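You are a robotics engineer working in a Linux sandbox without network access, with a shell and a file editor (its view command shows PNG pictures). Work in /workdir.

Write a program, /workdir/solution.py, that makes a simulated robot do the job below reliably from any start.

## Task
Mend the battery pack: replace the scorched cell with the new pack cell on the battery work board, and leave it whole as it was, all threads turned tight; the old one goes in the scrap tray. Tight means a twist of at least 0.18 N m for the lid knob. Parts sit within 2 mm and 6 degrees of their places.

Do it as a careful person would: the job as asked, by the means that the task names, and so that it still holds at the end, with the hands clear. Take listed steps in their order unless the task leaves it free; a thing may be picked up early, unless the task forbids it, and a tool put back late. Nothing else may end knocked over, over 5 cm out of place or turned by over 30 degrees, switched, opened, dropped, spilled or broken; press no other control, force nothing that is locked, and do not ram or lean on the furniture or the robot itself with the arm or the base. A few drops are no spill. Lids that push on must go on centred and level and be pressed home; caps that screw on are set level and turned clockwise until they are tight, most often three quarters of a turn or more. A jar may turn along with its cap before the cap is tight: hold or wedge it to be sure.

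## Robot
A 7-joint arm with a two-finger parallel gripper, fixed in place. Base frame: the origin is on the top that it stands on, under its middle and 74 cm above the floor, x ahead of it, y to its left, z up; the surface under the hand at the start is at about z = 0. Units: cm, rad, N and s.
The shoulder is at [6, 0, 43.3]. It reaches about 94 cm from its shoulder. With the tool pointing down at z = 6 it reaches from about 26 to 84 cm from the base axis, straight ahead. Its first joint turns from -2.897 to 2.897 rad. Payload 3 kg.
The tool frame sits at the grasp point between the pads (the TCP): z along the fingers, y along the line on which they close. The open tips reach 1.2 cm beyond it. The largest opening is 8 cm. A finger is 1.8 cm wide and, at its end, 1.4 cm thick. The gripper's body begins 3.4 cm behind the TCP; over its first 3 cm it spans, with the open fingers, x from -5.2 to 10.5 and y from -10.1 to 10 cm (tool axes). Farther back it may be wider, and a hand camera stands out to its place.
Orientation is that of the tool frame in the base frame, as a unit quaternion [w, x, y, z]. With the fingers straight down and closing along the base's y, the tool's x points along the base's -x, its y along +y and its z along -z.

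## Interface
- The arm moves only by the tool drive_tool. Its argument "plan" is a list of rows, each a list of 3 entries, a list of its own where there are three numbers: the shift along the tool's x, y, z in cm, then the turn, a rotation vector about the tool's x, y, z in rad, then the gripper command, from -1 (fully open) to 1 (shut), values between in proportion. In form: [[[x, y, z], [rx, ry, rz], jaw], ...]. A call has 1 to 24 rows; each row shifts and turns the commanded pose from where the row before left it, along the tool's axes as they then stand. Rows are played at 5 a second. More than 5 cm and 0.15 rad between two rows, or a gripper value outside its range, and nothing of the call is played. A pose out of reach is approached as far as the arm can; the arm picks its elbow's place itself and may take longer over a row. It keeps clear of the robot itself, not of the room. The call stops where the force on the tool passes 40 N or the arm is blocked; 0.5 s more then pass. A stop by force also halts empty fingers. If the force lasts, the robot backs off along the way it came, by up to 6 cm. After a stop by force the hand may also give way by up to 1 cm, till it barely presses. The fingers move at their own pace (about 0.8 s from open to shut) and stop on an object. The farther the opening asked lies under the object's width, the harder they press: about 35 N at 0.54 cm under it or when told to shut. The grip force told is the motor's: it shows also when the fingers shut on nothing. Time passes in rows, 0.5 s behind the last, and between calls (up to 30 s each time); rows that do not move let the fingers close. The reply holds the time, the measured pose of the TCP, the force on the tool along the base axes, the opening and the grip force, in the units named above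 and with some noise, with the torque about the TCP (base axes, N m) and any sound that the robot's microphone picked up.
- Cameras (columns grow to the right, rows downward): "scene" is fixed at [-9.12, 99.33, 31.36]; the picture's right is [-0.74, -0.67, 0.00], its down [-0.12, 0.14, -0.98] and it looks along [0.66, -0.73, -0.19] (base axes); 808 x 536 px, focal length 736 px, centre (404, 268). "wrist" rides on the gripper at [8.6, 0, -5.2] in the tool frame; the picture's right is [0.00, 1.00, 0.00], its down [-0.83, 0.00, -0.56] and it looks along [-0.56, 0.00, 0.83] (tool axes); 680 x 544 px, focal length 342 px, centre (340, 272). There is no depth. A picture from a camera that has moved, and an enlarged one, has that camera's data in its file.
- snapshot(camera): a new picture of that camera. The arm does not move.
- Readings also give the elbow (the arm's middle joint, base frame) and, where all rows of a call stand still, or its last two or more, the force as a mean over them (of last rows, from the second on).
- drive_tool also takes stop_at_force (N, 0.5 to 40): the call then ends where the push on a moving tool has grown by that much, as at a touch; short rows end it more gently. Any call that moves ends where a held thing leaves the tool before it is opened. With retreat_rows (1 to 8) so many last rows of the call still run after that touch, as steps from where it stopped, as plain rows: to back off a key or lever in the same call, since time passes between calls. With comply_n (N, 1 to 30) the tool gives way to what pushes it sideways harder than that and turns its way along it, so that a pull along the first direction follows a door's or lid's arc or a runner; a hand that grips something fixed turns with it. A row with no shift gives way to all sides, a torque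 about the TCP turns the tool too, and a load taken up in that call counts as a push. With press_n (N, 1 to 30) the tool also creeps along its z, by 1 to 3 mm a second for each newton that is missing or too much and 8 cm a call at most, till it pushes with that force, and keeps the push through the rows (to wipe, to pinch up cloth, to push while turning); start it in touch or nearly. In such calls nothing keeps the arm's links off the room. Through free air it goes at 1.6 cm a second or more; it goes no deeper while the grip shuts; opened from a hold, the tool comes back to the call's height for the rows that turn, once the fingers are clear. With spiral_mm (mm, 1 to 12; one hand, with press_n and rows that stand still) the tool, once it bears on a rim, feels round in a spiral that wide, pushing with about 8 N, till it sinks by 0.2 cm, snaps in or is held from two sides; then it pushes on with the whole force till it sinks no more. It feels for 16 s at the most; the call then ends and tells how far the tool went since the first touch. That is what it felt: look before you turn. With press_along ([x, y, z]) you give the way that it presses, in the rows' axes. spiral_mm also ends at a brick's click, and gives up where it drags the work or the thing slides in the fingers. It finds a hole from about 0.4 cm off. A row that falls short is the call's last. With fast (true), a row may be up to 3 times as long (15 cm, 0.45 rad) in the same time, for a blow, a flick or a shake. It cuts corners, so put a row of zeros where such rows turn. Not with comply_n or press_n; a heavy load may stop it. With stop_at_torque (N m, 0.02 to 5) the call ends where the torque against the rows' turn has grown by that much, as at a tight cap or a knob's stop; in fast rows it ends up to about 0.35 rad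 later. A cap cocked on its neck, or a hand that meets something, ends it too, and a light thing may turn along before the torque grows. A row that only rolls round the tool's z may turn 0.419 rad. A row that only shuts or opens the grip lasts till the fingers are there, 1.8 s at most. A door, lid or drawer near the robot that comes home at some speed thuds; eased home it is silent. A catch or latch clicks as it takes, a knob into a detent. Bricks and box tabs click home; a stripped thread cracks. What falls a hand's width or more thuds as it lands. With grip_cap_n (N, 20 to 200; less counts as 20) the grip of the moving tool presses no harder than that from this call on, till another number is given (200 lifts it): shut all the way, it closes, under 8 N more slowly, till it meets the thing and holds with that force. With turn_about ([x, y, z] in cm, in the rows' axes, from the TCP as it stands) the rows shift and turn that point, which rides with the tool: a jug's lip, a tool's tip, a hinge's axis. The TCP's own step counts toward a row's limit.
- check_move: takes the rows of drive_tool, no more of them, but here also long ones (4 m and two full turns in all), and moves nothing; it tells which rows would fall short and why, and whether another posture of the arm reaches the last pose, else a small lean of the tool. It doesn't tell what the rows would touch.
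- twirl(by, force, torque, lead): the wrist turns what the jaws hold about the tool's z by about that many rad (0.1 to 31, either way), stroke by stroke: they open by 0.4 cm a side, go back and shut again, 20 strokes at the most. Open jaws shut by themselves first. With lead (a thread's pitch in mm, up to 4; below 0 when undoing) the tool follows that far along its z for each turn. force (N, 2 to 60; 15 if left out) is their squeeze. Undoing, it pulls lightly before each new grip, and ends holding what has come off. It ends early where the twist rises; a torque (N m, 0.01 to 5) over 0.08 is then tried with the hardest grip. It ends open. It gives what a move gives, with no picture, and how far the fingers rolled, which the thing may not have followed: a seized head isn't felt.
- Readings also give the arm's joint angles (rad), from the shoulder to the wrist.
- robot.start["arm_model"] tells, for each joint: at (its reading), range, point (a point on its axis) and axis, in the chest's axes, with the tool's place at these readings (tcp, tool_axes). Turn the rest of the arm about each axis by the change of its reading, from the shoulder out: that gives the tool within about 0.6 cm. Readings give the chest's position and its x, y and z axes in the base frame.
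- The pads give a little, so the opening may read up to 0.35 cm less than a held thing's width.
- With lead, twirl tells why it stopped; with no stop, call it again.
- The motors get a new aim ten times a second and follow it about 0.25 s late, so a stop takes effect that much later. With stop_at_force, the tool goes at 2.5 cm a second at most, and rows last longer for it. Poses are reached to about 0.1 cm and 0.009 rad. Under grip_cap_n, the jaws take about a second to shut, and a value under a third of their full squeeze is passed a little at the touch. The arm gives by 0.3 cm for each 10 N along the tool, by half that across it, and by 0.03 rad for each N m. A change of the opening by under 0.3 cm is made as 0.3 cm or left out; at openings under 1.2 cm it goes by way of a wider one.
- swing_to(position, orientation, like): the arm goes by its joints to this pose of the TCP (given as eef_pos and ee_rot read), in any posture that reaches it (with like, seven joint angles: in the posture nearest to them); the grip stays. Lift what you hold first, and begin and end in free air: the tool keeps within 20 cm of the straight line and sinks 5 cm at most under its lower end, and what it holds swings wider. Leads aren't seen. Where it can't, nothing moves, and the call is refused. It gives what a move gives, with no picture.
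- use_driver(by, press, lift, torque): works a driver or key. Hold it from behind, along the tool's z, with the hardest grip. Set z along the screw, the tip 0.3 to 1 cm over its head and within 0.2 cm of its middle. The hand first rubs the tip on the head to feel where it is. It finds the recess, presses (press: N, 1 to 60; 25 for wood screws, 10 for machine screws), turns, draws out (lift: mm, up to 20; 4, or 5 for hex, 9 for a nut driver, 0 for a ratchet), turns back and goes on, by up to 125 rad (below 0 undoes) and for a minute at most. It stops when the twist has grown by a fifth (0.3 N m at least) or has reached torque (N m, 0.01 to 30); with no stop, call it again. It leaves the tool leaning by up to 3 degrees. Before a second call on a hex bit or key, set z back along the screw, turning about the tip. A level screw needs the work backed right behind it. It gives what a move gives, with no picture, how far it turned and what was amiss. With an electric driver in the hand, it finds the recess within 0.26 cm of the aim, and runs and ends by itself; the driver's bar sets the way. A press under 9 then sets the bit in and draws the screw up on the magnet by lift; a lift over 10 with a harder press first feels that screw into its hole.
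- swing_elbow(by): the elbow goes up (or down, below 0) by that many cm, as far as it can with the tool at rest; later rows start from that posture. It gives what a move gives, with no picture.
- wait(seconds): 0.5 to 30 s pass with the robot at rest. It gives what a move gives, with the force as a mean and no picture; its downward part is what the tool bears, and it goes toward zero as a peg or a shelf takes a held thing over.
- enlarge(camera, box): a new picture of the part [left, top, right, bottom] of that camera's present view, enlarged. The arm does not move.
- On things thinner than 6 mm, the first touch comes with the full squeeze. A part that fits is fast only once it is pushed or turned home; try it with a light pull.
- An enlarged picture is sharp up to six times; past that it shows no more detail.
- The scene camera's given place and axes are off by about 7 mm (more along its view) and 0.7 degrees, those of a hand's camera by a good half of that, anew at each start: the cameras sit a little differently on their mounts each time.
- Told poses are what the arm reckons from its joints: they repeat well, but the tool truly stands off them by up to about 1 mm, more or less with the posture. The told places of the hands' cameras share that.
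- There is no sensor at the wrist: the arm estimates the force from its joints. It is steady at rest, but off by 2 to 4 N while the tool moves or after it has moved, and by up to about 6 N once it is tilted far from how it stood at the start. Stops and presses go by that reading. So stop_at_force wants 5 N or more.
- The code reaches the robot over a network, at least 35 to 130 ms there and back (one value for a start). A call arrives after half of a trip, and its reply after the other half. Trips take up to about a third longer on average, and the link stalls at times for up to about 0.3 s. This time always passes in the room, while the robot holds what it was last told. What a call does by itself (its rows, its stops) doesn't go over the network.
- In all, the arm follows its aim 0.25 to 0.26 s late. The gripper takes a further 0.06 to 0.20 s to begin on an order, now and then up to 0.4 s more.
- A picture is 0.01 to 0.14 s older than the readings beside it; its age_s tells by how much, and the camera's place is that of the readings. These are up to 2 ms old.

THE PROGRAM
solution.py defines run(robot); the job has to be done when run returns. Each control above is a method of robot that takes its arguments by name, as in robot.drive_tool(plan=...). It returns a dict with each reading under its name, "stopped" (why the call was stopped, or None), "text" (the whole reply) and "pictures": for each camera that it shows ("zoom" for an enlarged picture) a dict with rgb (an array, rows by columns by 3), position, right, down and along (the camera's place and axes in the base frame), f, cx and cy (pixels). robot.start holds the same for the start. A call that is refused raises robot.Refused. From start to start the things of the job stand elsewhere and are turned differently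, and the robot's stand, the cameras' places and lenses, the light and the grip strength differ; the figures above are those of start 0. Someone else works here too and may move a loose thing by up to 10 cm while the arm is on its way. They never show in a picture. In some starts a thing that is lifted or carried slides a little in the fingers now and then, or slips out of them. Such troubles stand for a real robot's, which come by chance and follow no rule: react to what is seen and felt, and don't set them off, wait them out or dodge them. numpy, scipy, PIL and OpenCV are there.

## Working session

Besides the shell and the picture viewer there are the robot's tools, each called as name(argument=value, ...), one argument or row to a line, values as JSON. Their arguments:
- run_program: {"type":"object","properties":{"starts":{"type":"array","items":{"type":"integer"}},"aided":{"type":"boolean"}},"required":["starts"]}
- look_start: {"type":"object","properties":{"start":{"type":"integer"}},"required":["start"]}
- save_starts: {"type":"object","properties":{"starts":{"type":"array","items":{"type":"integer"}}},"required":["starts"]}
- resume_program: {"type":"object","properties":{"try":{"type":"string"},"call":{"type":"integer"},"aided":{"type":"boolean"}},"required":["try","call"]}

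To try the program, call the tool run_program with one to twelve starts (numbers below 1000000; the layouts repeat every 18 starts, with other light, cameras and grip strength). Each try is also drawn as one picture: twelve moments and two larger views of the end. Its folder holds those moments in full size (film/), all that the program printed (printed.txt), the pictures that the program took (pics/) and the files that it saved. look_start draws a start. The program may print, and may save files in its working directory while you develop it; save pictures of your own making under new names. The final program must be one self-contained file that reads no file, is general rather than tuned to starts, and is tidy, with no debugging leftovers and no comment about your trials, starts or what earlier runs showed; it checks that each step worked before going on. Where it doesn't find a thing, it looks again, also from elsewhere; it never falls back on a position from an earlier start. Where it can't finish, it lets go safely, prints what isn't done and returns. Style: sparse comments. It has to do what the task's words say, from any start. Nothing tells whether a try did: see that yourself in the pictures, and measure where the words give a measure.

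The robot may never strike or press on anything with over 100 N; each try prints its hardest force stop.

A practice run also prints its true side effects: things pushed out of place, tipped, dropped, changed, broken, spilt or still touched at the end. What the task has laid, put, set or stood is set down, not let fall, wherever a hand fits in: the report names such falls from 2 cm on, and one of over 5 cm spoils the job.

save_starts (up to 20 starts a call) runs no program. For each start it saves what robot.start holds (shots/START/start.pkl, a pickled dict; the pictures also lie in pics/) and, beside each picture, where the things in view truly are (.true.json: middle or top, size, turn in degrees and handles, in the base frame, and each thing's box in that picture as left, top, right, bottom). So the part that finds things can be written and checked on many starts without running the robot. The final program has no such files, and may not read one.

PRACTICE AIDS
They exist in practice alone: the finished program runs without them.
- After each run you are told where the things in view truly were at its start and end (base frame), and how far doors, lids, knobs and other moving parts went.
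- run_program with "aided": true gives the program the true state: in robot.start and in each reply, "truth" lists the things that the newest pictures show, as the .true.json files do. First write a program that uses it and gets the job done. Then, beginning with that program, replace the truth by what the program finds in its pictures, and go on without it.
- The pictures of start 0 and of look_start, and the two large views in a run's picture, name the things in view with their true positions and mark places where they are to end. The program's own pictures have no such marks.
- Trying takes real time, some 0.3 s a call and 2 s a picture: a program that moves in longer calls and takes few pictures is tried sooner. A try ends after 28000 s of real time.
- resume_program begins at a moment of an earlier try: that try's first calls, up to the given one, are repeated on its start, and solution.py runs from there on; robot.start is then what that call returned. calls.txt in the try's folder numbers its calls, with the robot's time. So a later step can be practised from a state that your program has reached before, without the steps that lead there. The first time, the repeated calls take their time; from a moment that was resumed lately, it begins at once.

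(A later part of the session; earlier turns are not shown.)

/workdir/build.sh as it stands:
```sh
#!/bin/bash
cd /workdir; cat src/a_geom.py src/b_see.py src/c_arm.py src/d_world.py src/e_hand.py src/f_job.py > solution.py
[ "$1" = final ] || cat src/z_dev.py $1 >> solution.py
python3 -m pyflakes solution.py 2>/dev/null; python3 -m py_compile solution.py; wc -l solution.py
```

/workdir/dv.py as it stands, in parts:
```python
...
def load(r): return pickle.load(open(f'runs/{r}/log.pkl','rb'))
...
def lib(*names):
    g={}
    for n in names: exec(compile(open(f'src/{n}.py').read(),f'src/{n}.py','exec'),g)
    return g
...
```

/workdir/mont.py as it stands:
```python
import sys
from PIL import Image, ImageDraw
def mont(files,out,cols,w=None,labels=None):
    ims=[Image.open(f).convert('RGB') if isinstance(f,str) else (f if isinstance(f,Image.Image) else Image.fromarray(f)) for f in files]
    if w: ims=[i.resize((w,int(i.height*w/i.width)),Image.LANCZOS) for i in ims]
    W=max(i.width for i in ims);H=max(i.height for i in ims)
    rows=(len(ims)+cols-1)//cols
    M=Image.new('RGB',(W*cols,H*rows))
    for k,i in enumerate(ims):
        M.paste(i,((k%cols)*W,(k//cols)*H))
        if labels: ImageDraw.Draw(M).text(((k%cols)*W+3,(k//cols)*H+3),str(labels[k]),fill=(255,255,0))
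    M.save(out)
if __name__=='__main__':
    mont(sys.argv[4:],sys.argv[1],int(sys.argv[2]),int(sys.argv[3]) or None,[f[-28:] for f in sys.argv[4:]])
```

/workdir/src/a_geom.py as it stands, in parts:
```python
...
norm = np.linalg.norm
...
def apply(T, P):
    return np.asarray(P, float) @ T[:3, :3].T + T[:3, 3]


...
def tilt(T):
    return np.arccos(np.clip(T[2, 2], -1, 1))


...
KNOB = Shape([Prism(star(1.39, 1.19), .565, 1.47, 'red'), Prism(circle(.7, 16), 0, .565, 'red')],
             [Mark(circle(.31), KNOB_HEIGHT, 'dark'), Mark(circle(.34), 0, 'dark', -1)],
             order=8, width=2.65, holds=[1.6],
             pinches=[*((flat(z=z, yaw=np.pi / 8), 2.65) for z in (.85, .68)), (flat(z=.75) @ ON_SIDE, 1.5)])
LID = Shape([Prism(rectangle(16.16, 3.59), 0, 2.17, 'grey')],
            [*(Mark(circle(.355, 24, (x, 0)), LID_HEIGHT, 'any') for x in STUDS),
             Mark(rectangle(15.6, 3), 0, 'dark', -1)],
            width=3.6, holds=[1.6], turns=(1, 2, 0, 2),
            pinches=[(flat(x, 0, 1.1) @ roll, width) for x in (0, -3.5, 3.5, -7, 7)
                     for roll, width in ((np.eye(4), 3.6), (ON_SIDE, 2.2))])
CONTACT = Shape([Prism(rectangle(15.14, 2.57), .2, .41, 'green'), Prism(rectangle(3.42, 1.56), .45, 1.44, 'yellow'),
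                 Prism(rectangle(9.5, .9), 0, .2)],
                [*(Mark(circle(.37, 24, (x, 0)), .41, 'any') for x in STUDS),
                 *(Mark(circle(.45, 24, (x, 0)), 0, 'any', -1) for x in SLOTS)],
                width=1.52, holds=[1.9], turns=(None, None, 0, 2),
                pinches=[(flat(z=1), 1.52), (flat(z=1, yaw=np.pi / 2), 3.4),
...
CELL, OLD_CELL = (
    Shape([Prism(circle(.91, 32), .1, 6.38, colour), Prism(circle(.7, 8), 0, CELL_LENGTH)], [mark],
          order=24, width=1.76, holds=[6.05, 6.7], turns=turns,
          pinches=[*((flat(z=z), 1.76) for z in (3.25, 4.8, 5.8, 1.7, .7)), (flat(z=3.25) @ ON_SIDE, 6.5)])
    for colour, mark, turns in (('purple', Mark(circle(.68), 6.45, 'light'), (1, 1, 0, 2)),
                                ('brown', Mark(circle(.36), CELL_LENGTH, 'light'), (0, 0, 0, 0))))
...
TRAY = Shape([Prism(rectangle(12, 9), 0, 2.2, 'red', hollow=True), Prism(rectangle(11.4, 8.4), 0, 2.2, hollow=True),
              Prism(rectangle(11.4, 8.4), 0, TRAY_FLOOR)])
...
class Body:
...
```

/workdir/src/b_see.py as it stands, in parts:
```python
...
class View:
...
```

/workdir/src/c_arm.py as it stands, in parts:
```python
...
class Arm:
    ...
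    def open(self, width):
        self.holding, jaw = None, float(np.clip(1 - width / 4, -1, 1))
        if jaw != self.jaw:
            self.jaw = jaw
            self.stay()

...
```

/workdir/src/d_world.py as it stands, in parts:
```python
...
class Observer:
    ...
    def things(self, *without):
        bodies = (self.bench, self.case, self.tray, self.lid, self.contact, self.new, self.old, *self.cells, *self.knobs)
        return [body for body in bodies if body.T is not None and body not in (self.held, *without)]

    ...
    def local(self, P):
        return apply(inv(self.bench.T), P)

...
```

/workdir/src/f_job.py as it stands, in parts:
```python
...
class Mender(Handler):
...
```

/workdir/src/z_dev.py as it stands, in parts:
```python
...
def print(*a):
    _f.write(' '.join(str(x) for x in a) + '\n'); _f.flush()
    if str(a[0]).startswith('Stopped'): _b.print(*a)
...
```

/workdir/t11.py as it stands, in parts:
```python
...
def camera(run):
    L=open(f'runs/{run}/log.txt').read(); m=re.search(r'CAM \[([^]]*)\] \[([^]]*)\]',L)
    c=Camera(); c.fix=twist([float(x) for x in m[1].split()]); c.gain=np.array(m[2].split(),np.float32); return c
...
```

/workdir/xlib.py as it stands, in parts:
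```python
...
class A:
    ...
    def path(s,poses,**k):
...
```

```bash
cd /workdir && cat src/z_dev.py x4.py x3.py; echo ------; cat cap.py; echo ------; cat rp.py dv.py ed.py; echo -----; cat t11.py
```

```text
import time as _time, pickle as _pickle, traceback as _tb, builtins as _b
np.set_printoptions(suppress=True, precision=3, linewidth=200)
_f = open('log.txt', 'w')
def print(*a):
    _f.write(' '.join(str(x) for x in a) + '\n'); _f.flush()
    if str(a[0]).startswith('Stopped'): _b.print(*a)
class _Robot:
    def __init__(s, r):
        s.r, s.start, s.Refused, s.n, s.rec, s.t0, s.job, s.truth = r, r.start, r.Refused, 0, [], _time.time(), None, None
        s.rec.append(('start', {}, s.slim(r.start)))
    def slim(s, r):
        r = dict(r)
        if r.get('pictures'): r['pictures'] = {c: {k: v for k, v in p.items() if k != 'rgb'} for c, p in r['pictures'].items()}
        return r
    def __getattr__(s, name):
        def call(**k):
            r = getattr(s.r, name)(**k); s.n += 1; s.rec.append((name, k, s.slim(r)))
            if r.get('truth'): s.truth = r['truth']
            if 'eef_pos' in r:
                extra = [l for l in r['text'].split('\n') if l and not l.startswith(('chest', 'elbow', 'truth', 'time', 'eef', 'ee_', 'force', 'mean', 'ft_', 'grip_', 'joint', 'stops so'))]
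                a = s.job.arm; w, x, y, z = r['ee_rot']; T = frame(r['eef_pos'], Rotation.from_quat([x, y, z, w]).as_matrix())
                loc = s.job.local(T[:3, 3]) if s.job.bench.T is not None else T[:3, 3]
                print(f"#{s.n} {r['time']} {name[:5]} {len(k.get('plan', ()))}", {a: b for a, b in k.items() if a != 'plan'} or '', loc.round(2), 'w%.2f' % wrist_turn(T), 'e', (T - a.aim)[:3, 3].round(2), (untwist(T @ inv(a.aim))[3:] * 1e3).round(), 'F', r['force'], r['ft_torque'][2], 'g', r['grip_width'], r['grip_force'], 'q7', r['joint angles'][6], ' | '.join(extra)[:160])
            else: print(f'#{s.n} {name}', '' if name == 'snapshot' else r['text'][:120])
            return r
        return call
def _pose(job, T):
    if T is None or job.bench.T is None: return None
    L = inv(job.bench.T) @ T
    return np.r_[L[:3, 3], np.degrees([heading(L), tilt(L)])].round(2)
def _wrap(name):
    fn = getattr(Mender, name)
    def w(self, *a, **k):
        b = a[0] if a and isinstance(a[0], Body) else self.held
        nm = (b.name or 'case') if b else ''
        t = _time.process_time()
        if name not in _QUIET: print('>>', name, nm)
        r = fn(self, *a, **k)
        print('<<', name, nm, r if isinstance(r, (bool, int, float, np.bool_, np.floating)) else '', _pose(self, b.T) if b else '', 'cpu %.1f' % (_time.process_time() - t),
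              *(('grip', (untwist(DOWN @ self.grip @ flat(yaw=-heading(DOWN @ self.grip))) * [1, 1, 1, 57.3, 57.3, 57.3])[:5].round(2), 'seen', (untwist(DOWN @ self.seen_grip @ flat(yaw=-heading(DOWN @ self.seen_grip))) * [1, 1, 1, 57.3, 57.3, 57.3])[:5].round(2), round(self.grip_quality, 2)) if name in ('seize', 'check_grip') and self.held else ()))
        if name == 'survey': print('CAM', untwist(self.arm.camera.fix), self.arm.camera.gain, self.bench.T[:3, 3], _pose(self, self.tray.T), _pose(self, self.new.T))
        if name in ('search', 'sits'): print('TRUTH', [(t['name'], self.local(t['centre']).round(1), t.get('tilt')) for t in self.robot.truth or () if 'centre' in t and t['name'][:4] != 'batt'])
        return r
    setattr(Mender, name, w)
_QUIET = ('measure', 'seize', 'check_grip', 'comes_off', 'sits', 'ring_contrast')
for _n in 'survey search find_plus_end look_closely measure take seize check_grip pick set_down park rearrange unscrew comes_off find_scorched scrap remove lower_on insert mount sits screw_on tighten withdraw'.split():
    _wrap(_n)
_fit = fit
def fit(views, loose, *a, **k):
    q = _fit(views, loose, *a, **k)
    import sys
    who = sys._getframe(1).f_code.co_name
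    if who not in ('align_lobes', '<genexpr>', 'refine'): print('   fit', who, np.round(q, 2))
    return q
_bo = button_outline
def button_outline(view, T):
    r = _bo(view, T); print('   outline', round(float(r), 3), view.T.tolist() and '', (inv(view.T) @ T)[:3].round(4).tolist()); return r
_init = Mender.__init__
def _i(self, robot): robot.job = self; _init(self, robot)
Mender.__init__ = _i
_run = run
def run(robot):
    r = _Robot(robot)
    try: _run(r)
    except Exception: print(_tb.format_exc()); _b.print('EXC', _tb.format_exc()[-300:])
    finally:
        print('END', r.n, 'calls', round(_time.time() - r.t0), 's real')
        _pickle.dump(r.rec, open('rec.pkl', 'wb'))

_P = .55
_ga = _Robot.__getattr__
def _ga2(s, name):
    call = _ga(s, name)
    if name != 'drive_tool': return call
    if 'rng' not in s.__dict__:
        s.rng, s.count, s.seen, s.cur = np.random.default_rng(int(s.start['pictures']['wrist']['rgb'].sum()) + _SEED), None, set(), None
    def drive(plan, **k):
        job = s.job
        if job.held is not s.cur:
            s.cur, s.count = job.held, None
            if job.held is not None:
                key = (job.held.name, job.slot is None)
                if key not in s.seen and s.rng.random() < _P: s.count = int(s.rng.integers(7, 42))
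                s.seen.add(key)
        if s.count is None or k or s.count >= len(plan):
            if s.count is not None and not k: s.count -= len(plan)
            return call(plan=plan, **k)
        n, s.count = s.count, None
        jaw = float(1 - (job.arm.opening + .8) / 4)
        rows = (plan + [[[0, 0, 0], [0, 0, 0], 1.]] * 4)[:n + 4][:24]
        s.r.drive_tool(plan=[r if i < len(rows) - 4 else [r[0], r[1], jaw] for i, r in enumerate(rows)])
        r = dict(s.r.drive_tool(plan=[[[0, 0, 0], [0, 0, 0], 1.]]))
        print('INJECT', job.held.name, 'back' if job.slot is not None else 'off', 'at', job.local(r['eef_pos']).round(1), r['grip_width'])
        r['stopped'] = 'stopped in row 1: the held thing left the tool'; r['text'] += '\n' + r['stopped']
        s.n += 1; s.rec.append((name, dict(plan=plan), s.slim(r)))
        return r
    return drive
_Robot.__getattr__ = _ga2
_SEED = 0

def _steps(job):
    def flip():
        c = job.new
        for k in range(2):
            if tilt(c.T) < .3: c.T = c.turned_over()
            for i in range(5):
                if tilt(c.T) < .3: break
                job.rearrange(c)
                keep = c.T; job.find_plus_end(c)
                print('BELIEF', round(tilt(keep), 2), 'seen', round(tilt(c.T), 2), 'flipped', keep[:3, 2] @ c.T[:3, 2] < 0, [t['tilt'] for t in job.robot.truth if t['name'] == 'pack cell'])
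                if keep[:3, 2] @ c.T[:3, 2] < 0: c.T = c.turned_over()
        return True
    return [('s', job.survey), ('f', flip)]
Mender.steps = _steps
------
"""capture the inputs of recognise / measure in recorded runs"""
import sys,pickle
from rp import *
out=[]
for run in sys.argv[2:]:
    state={}
    def hook(g):
        V=g['View']; vi=V.__init__
        def init(s,picture,camera,opening=None): vi(s,picture,camera,opening); s.pic={k:v for k,v in picture.items() if k!='rgb'}
        V.__init__=init
        def note(kind,job,shape,views,**k):
            r=job.robot; truth={}
            for i in range(max(r.n-14,0),r.n+1):
                if any(v.pic['file']==p.get('file') for v in views for p in (r.rec[i][2].get('pictures') or {}).values()):
                    for t in r.rec[i][2].get('truth') or ():
                        if 'centre' in t: truth[(t['name'],*np.round(t['centre']))]=t
            names='bench case tray lid contact new old'.split()
            out.append(dict(kind=kind,run=run,n=r.n,shape=[n for n in 'KNOB LID CONTACT CELL OLD_CELL TRAY CASE'.split() if g[n] is shape][0],
              views=[(v.pic,v.opening) for v in views],fix=job.arm.camera.fix,gain=job.arm.camera.gain,T={n:getattr(job,n).T for n in names},
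              knobs=[k.T for k in job.knobs],cells=[c.T for c in job.cells],slot=job.slot,truth=list(truth.values()),held=job.held.name if job.held else None,**k))
        O=g['Observer']; rc,ms=O.recognise,O.measure
        def recognise(job,shape,views,last=None):
            T=rc(job,shape,views,last); note('rec',job,shape,views,last=last,found=T); return T
        def measure(job,body,views,reach=.5):
            T=body.T; ok=ms(job,body,views,reach)
            if body.shape is not g['CASE']: note('meas',job,body.shape,views,last=T,found=body.T,ok=ok,name=body.name)
            return ok
        O.recognise,O.measure=recognise,measure
    job,g,rec=replay(run,hook=hook); print(run,job.robot.n,len(rec),len(out),flush=True)
pickle.dump(out,open(sys.argv[1],'wb'))
------
"""replay a recorded try with the code it ran (or the present one) and stop at a call; gives job + module dict"""
import pickle,glob,re,numpy as np,os,sys
from PIL import Image
from dv import lib,overlay,crop
from mont import mont
class Stop(BaseException): pass
def records(run):
    rec=pickle.load(open(f'/workdir/runs/{run}/rec.pkl','rb'))
    files={c:sorted(glob.glob(f'/workdir/runs/{run}/pics/*_{c}.png'),key=lambda f:int(os.path.basename(f).split('_')[0])) for c in('wrist','scene','zoom')}
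    for n,k,x in rec:
        for c,p in (x.get('pictures') or {}).items():
            p['file']=files[c].pop(0)
    return rec
def pic(x,c='wrist'):
    p=dict(x['pictures'][c]); p['rgb']=np.array(Image.open(p['file']).convert('RGB')); return p
class Fake:
    class Refused(Exception): pass
    def __init__(s,rec,stop): s.rec,s.n,s.stop=rec,0,stop; s.start=s.full(rec[0][2])
    def full(s,x):
        x=dict(x)
        if x.get('pictures'): x['pictures']={c:pic(x,c) for c in x['pictures']}
        return x
    def __getattr__(s,name):
        def call(**k):
            s.n+=1
            if s.n>s.stop or s.n>=len(s.rec): raise Stop
            n,kk,x=s.rec[s.n]
            if n!=name: print('diverged at',s.n,name,n); raise Stop
            return s.full(x)
        return call
def replay(run,stop=10**9,own=True,hook=None):
    rec=records(run)
    if own:
        src=open(f'/workdir/runs/{run}/solution.py').read().split('import time as _time')[0]; g={}; exec(compile(src,'sol','exec'),g)
    else: g=lib('a_geom','b_see','c_arm','d_world','e_hand','f_job')
    if hook: hook(g)
    r=Fake(rec,stop); job=g['Mender'](r)
    try:
        for step in job.steps(): job.persist(*step[1:])
    except Stop: pass
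    except g['Trouble'] as t: print('Trouble',t)
    return job,g,rec
def view_at(job,g,rec,i):
    op=[x['grip_width'] for n,k,x in rec[:i+1] if 'grip_width' in x][-1]
    return g['View'](pic(rec[i][2]),job.arm.camera,op)
import pickle,numpy as np,cv2
from mont import mont
from scipy.spatial.transform import Rotation as Rot
RUNS=['007_start4','007_start6','007_start7','007_start22','007_start24','007_start25','006_start3','006_start6']
def load(r): return pickle.load(open(f'runs/{r}/log.pkl','rb'))
def crop(im,u,v,h,s=4):
    M=np.array([[1/s,0,u-h],[0,1/s,v-h]],float)
    return cv2.warpAffine(im,M,(int(2*h*s),int(2*h*s)),flags=cv2.INTER_CUBIC|cv2.WARP_INVERSE_MAP)
import json,time
np.set_printoptions(suppress=True,linewidth=200,precision=3)
def lib(*names):
    g={}
    for n in names: exec(compile(open(f'src/{n}.py').read(),f'src/{n}.py','exec'),g)
    return g
def truth(i,cam='scene'):
    t=json.load(open(f'shots/{i}/pics/000_{cam}.true.json'))
    return t if isinstance(t,list) else [v for v in t.values() if isinstance(v,list) and v and isinstance(v[0],dict)][0]
def th(tr,name): return [t for t in tr if t['name']==name]
def overlay(g,view,bodies,others=(),reach=.08,s=2):
    im=cv2.resize(np.clip(view.rgb,0,255).astype(np.uint8),None,fx=s,fy=s,interpolation=cv2.INTER_CUBIC)
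    for b in bodies:
        rows,n=g['observe'](view,b,[o for o in (*bodies,*others) if o is not b],reach)
        uv=view.project(g['apply'](b.T,rows[:,:3])); m=((uv-rows[:,3:5])*rows[:,5:7]).sum(1)
        for p,r,mm in zip(uv,rows,m):
            cv2.circle(im,tuple((((p+.5)*s-.5)*16).astype(int)),14,(0,255,0) if r[7]>.3 and abs(mm)<1.2 else (255,255,0) if r[7]>.3 else (0,128,255),-1,cv2.LINE_AA,4)
    c=cv2.resize(view.clear(),None,fx=s,fy=s); im[(c>.2)&(c<.8)]=(255,0,255)
    return im
def sub(f,a,b,n=1):
    f='/workdir/src/'+f; s=open(f).read(); assert s.count(a)>=1,(f,a); open(f,'w').write(s.replace(a,b,n))
def between(f,a,b,new):
    f='/workdir/src/'+f; s=open(f).read(); i=s.index(a); j=s.index(b,i) if b else len(s); open(f,'w').write(s[:i]+new+s[j:])
A,B,C,W,H,J,Z='a_geom.py b_see.py c_arm.py d_world.py e_hand.py f_job.py z_dev.py'.split()
-----
import rp,dv,sys,re,ast,time
from rp import *
g=lib('a_geom','b_see','c_arm','d_world'); globals().update({k:v for k,v in g.items() if not k.startswith('__')})
def camera(run):
    L=open(f'runs/{run}/log.txt').read(); m=re.search(r'CAM \[([^]]*)\] \[([^]]*)\]',L)
    c=Camera(); c.fix=twist([float(x) for x in m[1].split()]); c.gain=np.array(m[2].split(),np.float32); return c
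def observer(rec,cam):
    o=Observer(Fake(rec,0)); o.arm.camera=cam
    views=[View(pic(x),cam,8.) for n,k,x in rec[:15] if n=='snapshot' and 'wrist' in x['pictures']]
    t=[t for t in views and rec[4][2]['truth'] if t['name']=='cell case'][0]; b=[t for t in rec[4][2]['truth'] if t['name']=='battery work board'][0]
    d=np.array(b['centre'])-t['centre']; o.assume_pack(flat(*t['centre'][:2],0,np.arctan2(d[1],d[0])-np.pi/2))
    cam.fix=np.eye(4); ok=o.measure_pack(views)
    o.contact.T=o.seat(0,CONTACT_SEAT); o.cells=[Body(CELL,o.seat(x,CELL_SEAT)) for x in SLOTS]; o.map_ground(views)
    return o,views,ok
if __name__=='__main__':
  for s in map(int,sys.argv[1:]):
    run=f'010_start{s}'; rec=records(run); cam=camera(run); L=open(f'runs/{run}/log.txt').read().split('\n')
    o,views,ok=observer(rec,cam); t0=time.time()
    for b in (o.tray,o.new): b.T=o.recognise(b.shape,views)
    print(s,ok,[(b.T is not None and o.local(b.middle).round(2),b.T is not None and round(np.degrees(tilt(b.T)))) for b in (o.tray,o.new)],round(time.time()-t0,1),'true new',[o.local(t['centre']).round(1) for t in rec[4][2]['truth'] if t['name']=='pack cell' and norm(o.local(t['centre'])[:2])>7])
    bodies=[*o.knobs,o.lid,o.contact,o.old,o.new]
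    for j,l in enumerate(L):
        if l.startswith('DROP'):
            b=bodies.pop(0); i=int(l.split()[1])
            idx=[int(x.split()[1]) for x in L[j:j+40] if x.startswith('VIEW')][:3]
            b.T=None
            if b is o.old: o.cells.pop(3)
            if len(idx)<3: continue
            views=[View(pic(rec[k][2]),cam,8.) for k in idx]; t0=time.time()
            r=o.rough_poses(b.shape,[View(pic(rec[i][2]),cam,8.)]); r=r[0] or r[1]; t1=time.time()
            b.T=o.recognise(b.shape,views)
            ts=[t for k in idx[::-1]+[i] for t in rec[k][2]['truth'] if t['name']=={'lid':'pack lid','new cell':'pack cell'}.get(b.name,b.name)]
            pickle.dump((b.T,idx),open(f'v/r_{s}_{i}.pkl','wb'))
            if b.T is not None and ts:
                t=min(ts,key=lambda t:norm(t['centre']-b.middle)//1); e=b.middle-t['centre']; tl=round(np.degrees(tilt(b.T)))
                bad=norm(e)>.3 or min(abs(tl-t['tilt']),abs(180-tl-t['tilt']) if b.shape.order>8 else 999)>8
                print('  ','BAD' if bad else 'ok ',b.name,i,'rough',r and (round(r[0][0],2),round(norm(apply(r[0][1],b.shape.middle)-t['centre']),1)),'err',e.round(2),'tilt',tl,t['tilt'],o.local(b.middle).round(1),round(t1-t0,1),round(time.time()-t1,1))
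            else: print('   NOT FOUND',b.name,i,'rough',r and round(r[0][0],2),[(o.local(t['centre']).round(1),t['tilt']) for t in ts][:2])
```

```bash
cd /workdir && ./build.sh && cat > bm.py <<'EOF'
"""offline benchmark of recognise / measure"""
import sys,pickle,time
from rp import *
g=lib('a_geom','b_see','c_arm','d_world','e_hand','f_job'); globals().update({k:v for k,v in g.items() if not k.startswith('__')})
NAMES=dict(KNOB='lid knob',LID='pack lid',CONTACT='contact board',CELL='pack cell',OLD_CELL='scorched cell',TRAY='scrap tray')
def cases():
    out=[]
    for f in ('v/cap_a.pkl','v/cap_b.pkl','v/cap_c.pkl'):
        if os.path.exists(f): out+=pickle.load(open(f,'rb'))
    return out
class R:
    class Refused(Exception): pass
    start=dict(ee_rot=[0,0,1,0],eef_pos=[40,0,30],grip_width=8)
def setup(c):
    o=Mender(R); o.arm.camera.fix,o.arm.camera.gain=c['fix'],c['gain']
    for n,T in c['T'].items(): getattr(o,n).T=T
    for k,T in zip(o.knobs,c['knobs']): k.T=T
    o.cells=[Body(CELL,T) for T in c['cells']]; o.slot=c['slot']
    o.held=next((b for b in (o.lid,o.contact,o.new,o.old,*o.knobs) if b.name==c['held']),None)
    views=[View(dict(p,rgb=np.array(Image.open(p['file']).convert('RGB'))),o.arm.camera,op) for p,op in c['views']]
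    return o,views
def truths(o,c):
    ts=[t for t in c['truth'] if t['name']==NAMES[c['shape']]]
    sh=g[c['shape']]
    known=[b for b in o.things() if b.shape is sh and b.name!=c.get('name')]
    return [t for t in ts if all(norm(b.middle-t['centre'])>.8 for b in known)]
def desc(o,sh,T): return 'none' if T is None else f"{o.local(apply(T,sh.middle)).round(1)} {round(np.degrees(tilt(T)))}"
def judge(o,c,T):
    sh=g[c['shape']]; ts=truths(o,c)
    if T is None: return ('MISS' if ts else 'ok  '),ts
    if not ts: return 'FALSE',ts
    m=apply(T,sh.middle); t=min(ts,key=lambda t:norm(t['centre']-m)); tl=np.degrees(tilt(T))
    da=min(abs(tl-t['tilt']),abs(180-tl-t['tilt']) if sh.order>8 else 999)
    return ('BAD ' if norm(m-t['centre'])>.35 or da>10 else 'ok  '),[t]
if __name__=='__main__':
    for i,c in enumerate(cases()):
        if c['kind']!=sys.argv[1] or c['shape']=='TRAY': continue
        o,_=setup(dict(c,views=[])); sh=g[c['shape']]
        v,ts=judge(o,c,c['found'])
        if c['kind']=='meas' and c['ok'] and v=='ok  ': continue
        if c['kind']=='rec' and c['last'] is None and v=='ok  ': continue
        print(i,c['run'][4:],c['n'],c['shape'],v,c.get('ok',''),'last',desc(o,sh,c['last']),'found',desc(o,sh,c['found']),'true',[(o.local(t['centre']).round(1).tolist(),t['tilt']) for t in ts])
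EOF
python3 bm.py rec; python3 - <<'EOF'
import pickle
c=pickle.load(open('/workdir/v/cap_a.pkl','rb'))
print(len(c)); print({t['name'] for x in c for t in x['truth']}); print([t for x in c for t in x['truth'] if t['name']=='lid knob'][:1])
EOF
```

```text
1703 solution.py
19 start0 309 LID BAD   last [-0.   0.1 13.6] 0 found [-0.4  2.7  3.2] 90 true [([-0.0, -0.1, 9.6], 0)]
20 start0 327 LID BAD   last [-0.4  2.7  3.2] 90 found [-0.6  2.2  3.3] 88 true [([-0.0, -0.1, 9.6], 0)]
21 start0 345 LID BAD   last [-0.6  2.2  3.3] 88 found [-0.3  0.4  9.9] 88 true [([-0.0, -0.1, 9.6], 0)]
22 start0 362 LID BAD   last [-0.3  0.4  9.9] 88 found [-0.1  0.4 10.2] 80 true [([-0.0, -0.1, 9.6], 0)]
23 start0 381 LID BAD   last [-0.1  0.4 10.2] 80 found [-0.1  0.5 10.2] 79 true [([-0.0, -0.1, 9.6], 0)]
24 start0 399 LID BAD   last [-0.1  0.5 10.2] 79 found [-0.1  0.4 10.3] 79 true [([-0.0, -0.1, 9.6], 0)]
25 start0 418 LID BAD   last [-0.1  0.4 10.3] 79 found [-0.   0.4 10.2] 79 true [([-0.0, -0.1, 9.6], 0)]
26 start0 435 LID BAD   last [-0.   0.4 10.2] 79 found [-0.   0.4 10.3] 79 true [([-0.0, -0.1, 9.6], 0)]
27 start0 453 LID BAD   last [-0.   0.4 10.3] 79 found [-0.   0.4 10.3] 79 true [([-0.0, -0.1, 9.6], 0)]
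28 start0 470 LID BAD   last [-0.   0.4 10.3] 79 found [ 0.   0.5 10.2] 79 true [([-0.0, -0.1, 9.6], 0)]
30 start1 23 CELL BAD   last none found [-21.7   0.3   3.9] 180 true [([-21.7, 0.2, 4.7], 0)]
37 start1 159 LID ok    last [ -3.  -17.1  11.5] 0 found [ -3.3 -23.4   1.1] 0 true [([-3.2, -23.3, 1.1], 0)]
42 start1 223 OLD_CELL BAD   last [ 2.2  0.  12.5] 1 found [ 0.8 -2.8  5.1] 90 true [([2.1, 0.0, 5.5], 0)]
45 start1 247 OLD_CELL BAD   last [ 0.8 -2.8  5.1] 90 found [-2.2  3.1  2.3] 90 true [([2.1, 0.0, 5.5], 0)]
47 start1 259 OLD_CELL BAD   last [-2.2  3.1  2.3] 90 found [-1.9  3.7  3.7] 90 true [([2.1, 0.0, 5.5], 0)]
50 start1 283 OLD_CELL BAD   last [-1.9  3.7  3.7] 90 found [-2.2 -3.1  2.3] 90 true [([2.1, 0.0, 5.5], 0)]
52 start1 301 OLD_CELL MISS  last [-2.2 -3.1  2.3] 90 found none true [([2.1, 0.0, 5.5], 0)]
53 start1 313 OLD_CELL MISS  last [-8.8  0.2  2.3] 90 found none true [([2.1, 0.0, 5.5], 0)]
54 start1 331 OLD_CELL BAD   last [-8.4 -0.4  2.3] 90 found [9.4 0.7 0.9] 56 true [([2.1, 0.0, 5.5], 0)]
56 start1 350 OLD_CELL BAD   last [9.4 0.7 0.9] 56 found [1.  1.2 4.4] 142 true [([2.1, 0.0, 5.5], 0)]
58 start1 368 OLD_CELL MISS  last [1.  1.2 4.4] 38 found none true [([2.1, 0.0, 5.5], 0)]
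59 start1 386 OLD_CELL BAD   last [-8.7  0.5  2.3] 90 found [-9.6  1.8  3.5] 90 true [([2.1, 0.0, 5.5], 0)]
62 start1 409 OLD_CELL MISS  last [-9.6  1.8  3.5] 90 found none true [([2.1, 0.0, 5.5], 0)]
63 start1 421 OLD_CELL MISS  last [-19.5   0.4   2.3] 90 found none true [([2.1, 0.0, 5.5], 0)]
64 start1 439 OLD_CELL MISS  last [ 0.1 -3.   2.3] 90 found none true [([2.1, 0.0, 5.5], 0)]
65 start1 458 OLD_CELL BAD   last [8.4 0.2 2.3] 90 found [ 8.8 -0.9  1.7] 122 true [([2.1, 0.0, 5.5], 0)]
67 start1 476 OLD_CELL BAD   last [ 8.8 -0.9  1.7] 122 found [ 8.8 -0.8  1.2] 120 true [([2.1, 0.0, 5.5], 0)]
69 start1 495 OLD_CELL BAD   last [ 8.8 -0.8  1.2] 120 found [ 2.  -2.4  2.3] 90 true [([2.1, 0.0, 5.5], 0)]
76 start2 134 KNOB ok    last [  4.2 -12.6  13.3] 0 found [  4.6 -10.4   0.7] 0 true [([4.6, -10.4, 0.8], 0)]
80 start2 164 CONTACT ok    last [ 0.  -0.   9.4] 0 found none true []
87 start4 126 KNOB ok    last [  7.9 -11.1  13.4] 0 found [  4.1 -11.6   1.3] 90 true [([4.1, -11.5, 1.4], 90)]
99 start4 270 CONTACT ok    last [ 0.  -0.1 13. ] 0 found [ 1.1 -6.5  0.8] 176 true [([1.1, -6.5, 0.9], 176)]
100 start4 288 CONTACT ok    last [ 1.1 -6.5  0.8] 176 found [ 1.1 -6.5  0.9] 176 true [([1.1, -6.5, 0.9], 176)]
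101 start4 308 CONTACT ok    last [ 1.1 -6.5  0.9] 176 found [ 1.1 -6.5  0.9] 176 true [([1.1, -6.5, 0.9], 176)]
102 start4 327 CONTACT ok    last [ 1.1 -6.5  0.9] 176 found [ 1.1 -6.5  0.9] 176 true [([1.1, -6.5, 0.9], 176)]
103 start4 347 CONTACT ok    last [ 1.1 -6.5  0.9] 176 found [ 1.1 -6.5  0.9] 176 true [([1.1, -6.5, 0.9], 176)]
104 start4 367 CONTACT ok    last [ 1.1 -6.5  0.9] 176 found [ 1.1 -6.5  0.8] 176 true [([1.1, -6.5, 0.9], 176)]
105 start4 381 CONTACT ok    last [ 1.1 -6.5  0.8] 176 found [ 1.1 -6.5  0.9] 176 true [([1.1, -6.5, 0.9], 176)]
106 start4 394 CONTACT ok    last [ 1.1 -6.5  0.9] 176 found [ 1.1 -6.5  0.8] 176 true [([1.1, -6.5, 0.9], 176)]
107 start4 413 CONTACT ok    last [ 1.1 -6.5  0.8] 176 found [ 1.1 -6.5  0.9] 176 true [([1.1, -6.5, 0.9], 176)]
108 start4 433 CONTACT ok    last [ 1.1 -6.5  0.9] 176 found [ 1.1 -6.5  0.9] 176 true [([1.1, -6.5, 0.9], 176)]
113 start6 82 KNOB ok    last [-7.1 -2.1 13.4] 0 found [-6.8  0.1 11.9] 0 true [([-6.7, 0.1, 11.8], 0)]
119 start6 176 LID BAD   last [-0.1  0.  13.1] 0 found [ 0.   0.5 10.4] 76 true [([0.1, 0.1, 9.6], 0)]
121 start6 196 LID BAD   last [ 0.   0.5 10.4] 76 found [-0.4  0.5 10.3] 78 true [([0.1, 0.1, 9.6], 0)]
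123 start6 214 LID BAD   last [-0.4  0.5 10.3] 78 found [ 0.   0.5 10.2] 79 true [([0.1, 0.1, 9.6], 0)]
124 start6 227 LID BAD   last [ 0.   0.5 10.2] 79 found [-0.4  0.5 10.3] 79 true [([0.1, 0.1, 9.6], 0)]
126 start6 245 LID BAD   last [-0.3  0.6 10.3] 79 found [-0.   0.6 10.3] 79 true [([-0.0, 0.1, 9.6], 0)]
127 start6 252 LID BAD   last [-0.   0.6 10.3] 79 found [-0.5  0.6 10.3] 79 true [([-0.0, 0.1, 9.6], 0)]
128 start6 265 LID BAD   last [-0.5  0.6 10.3] 79 found [-0.   0.6 10.3] 79 true [([-0.0, 0.1, 9.6], 0)]
130 start6 284 LID ok    last [-0.3  0.7 10.3] 79 found [0.  0.1 9.6] 0 true [([-0.0, 0.1, 9.6], 0)]
142 start6 423 CONTACT BAD   last [-0.1  0.1 13. ] 0 found [  1.  -10.9   0.7] 180 true [([-0.9, -11.5, 0.8], 177)]
162 start11 23 CELL BAD   last none found [-28.4   1.9   2.3] 90 true [([-26.4, 0.2, 4.7], 0)]
172 start11 182 CONTACT ok    last [-17.5 -10.6  12.8] 0 found [-11.2  -7.3   0.7] 0 true [([-11.1, -7.3, 0.8], 0)]
178 start11 240 CELL ok    last [-28.3   1.9   2.3] 90 found [-26.5   0.3   4.6] 0 true [([-26.4, 0.2, 4.7], 0)]
186 start11 372 LID ok    last [-0.  -0.  13.7] 0 found [  0.8 -12.4   1.1] 0 true [([0.8, -12.4, 1.1], 0)]
189 start11 427 KNOB ok    last [ -4.1 -10.    0.7] 0 found [  4.2 -12.9   0.7] 0 true [([4.2, -13.0, 0.8], 0)]
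193 start11 518 KNOB ok    last [  3.9 -10.9   0.7] 0 found [ -3.8 -11.8   0.7] 0 true [([-3.7, -11.8, 0.8], 0)]
195 start11 560 KNOB ok    last [ 6.8  0.  11.8] 0 found [ 6.8 -0.  11.8] 1 true [([6.8, -0.0, 11.8], 0)]
211 start12 174 CONTACT ok    last [-6.3 -3.3 13.9] 0 found [-0.1  0.   9.5] 0 true [([-0.1, 0.0, 9.5], 0)]
221 start12 300 CONTACT ok    last [-16.7  -8.9  12.9] 0 found [-21.1 -10.4   0.7] 0 true [([-21.2, -10.5, 0.8], 0)]
224 start12 359 LID ok    last [ -1.8 -18.    1.1] 0 found [  3.3 -15.    1.1] 0 true [([3.3, -15.1, 1.1], 0)]
227 start12 440 KNOB ok    last [-6.7  0.  11.7] 0 found [-6.8  0.  11.9] 1 true [([-6.8, -0.0, 11.8], 0)]
231 start12 546 KNOB ok    last [ 6.7  0.1 12.2] 0 found [ 6.8  0.  11.9] 1 true [([6.7, -0.0, 11.8], 0)]
241 start13 77 KNOB ok    last [-8.2 -5.7 13.3] 0 found [-7.7 -8.3  0.7] 180 true [([-7.7, -8.3, 0.8], 180)]
253 start13 237 CELL ok    last [-24.6   3.4  12.2] 1 found [-24.6   3.3   4.7] 0 true [([-24.6, 3.3, 4.7], 0)]
258 start13 309 CONTACT ok    last [-19.9 -12.3   1.7] 0 found [-19.9 -12.3   0.7] 1 true [([-20.0, -12.4, 0.8], 0)]
262 start13 400 KNOB FALSE  last [-7.7 -8.3  0.7] 180 found [-15.8  -7.7   0.7] 0 true []
264 start13 440 KNOB BAD   last [-6.8 -0.  12.3] 0 found [-6.8  0.  11. ] 1 true [([-6.9, -0.0, 11.5], 180)]
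270 start14 74 KNOB ok    last [-7.5 -5.  13.3] 0 found [-7.8 -8.4  0.7] 180 true [([-7.9, -8.4, 0.8], 180)]
272 start14 127 KNOB ok    last [ 7.  -7.4 13.3] 0 found [ 7.1 -5.9  1.6] 130 true [([7.1, -6.0, 1.6], 130)]
284 start14 275 CONTACT ok    last [-13.7 -13.6  13. ] 0 found [-17.4 -17.7   0.7] 0 true [([-17.4, -17.7, 0.8], 0)]
287 start14 345 LID MISS  last [-0.  -0.  12.6] 0 found none true [([-0.1, -0.1, 9.6], 0)]
288 start14 362 LID MISS  last [-3.   2.2  2.5] 0 found none true [([-0.1, -0.1, 9.6], 0)]
289 start14 372 LID ok    last [-1.  -3.8  3.2] 90 found [-0.1 -0.   9.6] 0 true [([-0.1, -0.1, 9.6], 0)]
293 start14 445 KNOB ok    last [-8.  -9.1  1.3] 90 found [-7.9 -9.5  1.3] 90 true [([-7.9, -9.5, 1.4], 90)]
297 start14 487 KNOB ok    last [-13.  -14.    1.3] 90 found [-13.2 -13.9   1.3] 90 true [([-13.2, -14.0, 1.4], 90)]
299 start14 507 KNOB ok    last [-13.2 -13.9   1.3] 90 found [-13.1 -13.9   1.3] 90 true [([-13.2, -14.0, 1.4], 90)]
306 start14 660 KNOB ok    last [ 5.9 -9.9  1.3] 90 found [  7.3 -11.1   1.3] 90 true [([7.2, -11.2, 1.4], 90)]
308 start14 683 KNOB ok    last [  7.3 -11.1   1.3] 90 found [  7.2 -11.1   1.3] 90 true [([7.2, -11.2, 1.4], 90)]
310 start14 707 KNOB ok    last [  7.2 -11.1   1.3] 90 found [  7.2 -11.1   1.3] 90 true [([7.2, -11.2, 1.4], 90)]
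312 start14 731 KNOB ok    last [  7.2 -11.1   1.3] 90 found [  7.2 -11.1   1.3] 90 true [([7.2, -11.2, 1.4], 90)]
314 start14 755 KNOB ok    last [  7.2 -11.1   1.3] 90 found [  7.3 -11.1   1.3] 90 true [([7.2, -11.2, 1.4], 90)]
316 start14 779 KNOB ok    last [  7.3 -11.1   1.3] 90 found [  7.2 -11.1   1.3] 90 true [([7.2, -11.2, 1.4], 90)]
318 start14 803 KNOB ok    last [  7.2 -11.1   1.3] 90 found [  7.2 -11.1   1.3] 90 true [([7.2, -11.2, 1.4], 90)]
320 start14 827 KNOB ok    last [  7.2 -11.1   1.3] 90 found [  7.3 -11.1   1.3] 90 true [([7.2, -11.2, 1.4], 90)]
322 start14 851 KNOB ok    last [  7.3 -11.1   1.3] 90 found [  7.2 -11.1   1.3] 90 true [([7.2, -11.2, 1.4], 90)]
324 start14 875 KNOB ok    last [  7.2 -11.1   1.3] 90 found [  7.2 -11.1   1.3] 90 true [([7.2, -11.2, 1.4], 90)]
335 start17 173 CONTACT ok    last [-19.  -15.1  10.8] 0 found [-19.  -15.1   0.7] 0 true [([-19.1, -15.0, 0.8], 0)]
338 start17 210 OLD_CELL ok    last [20.4  0.7 15.5] 0 found [20.4  0.6  5.1] 0 true [([20.4, 0.6, 5.1], 0)]
344 start17 276 CELL BAD   last [ 2.1 -0.   9.6] 0 found [2.1 0.1 4.6] 0 true [([2.0, 0.1, 5.5], 0)]
347 start17 304 CELL ok    last [2.1 0.1 4.6] 0 found [2.1 0.1 5.5] 1 true [([2.0, 0.1, 5.5], 0)]
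356 start17 526 KNOB ok    last [ 6.8  0.1 11.8] 0 found [ 6.8  0.  11.9] 0 true [([6.7, -0.0, 11.8], 0)]
161
{'pack cell', 'grey work t-shirt', 'cell case', 'gearbox work board', 'pack lid', 'scrap tray', 'battery pack leaflet', 'brass thumb nut', 'contact board', 'middle carrier', 'input sun gear', 'battery work board', 'planet gear', 'lid knob', 'scorched cell'}
[{'name': 'lid knob', 'centre': [49.8, 38.8, 11.4], 'size': [2.8, 2.8, 1.5], 'yaw': 180.0, 'tilt': 0, 'foot_top_z': [10.7, 12.2]}]
```

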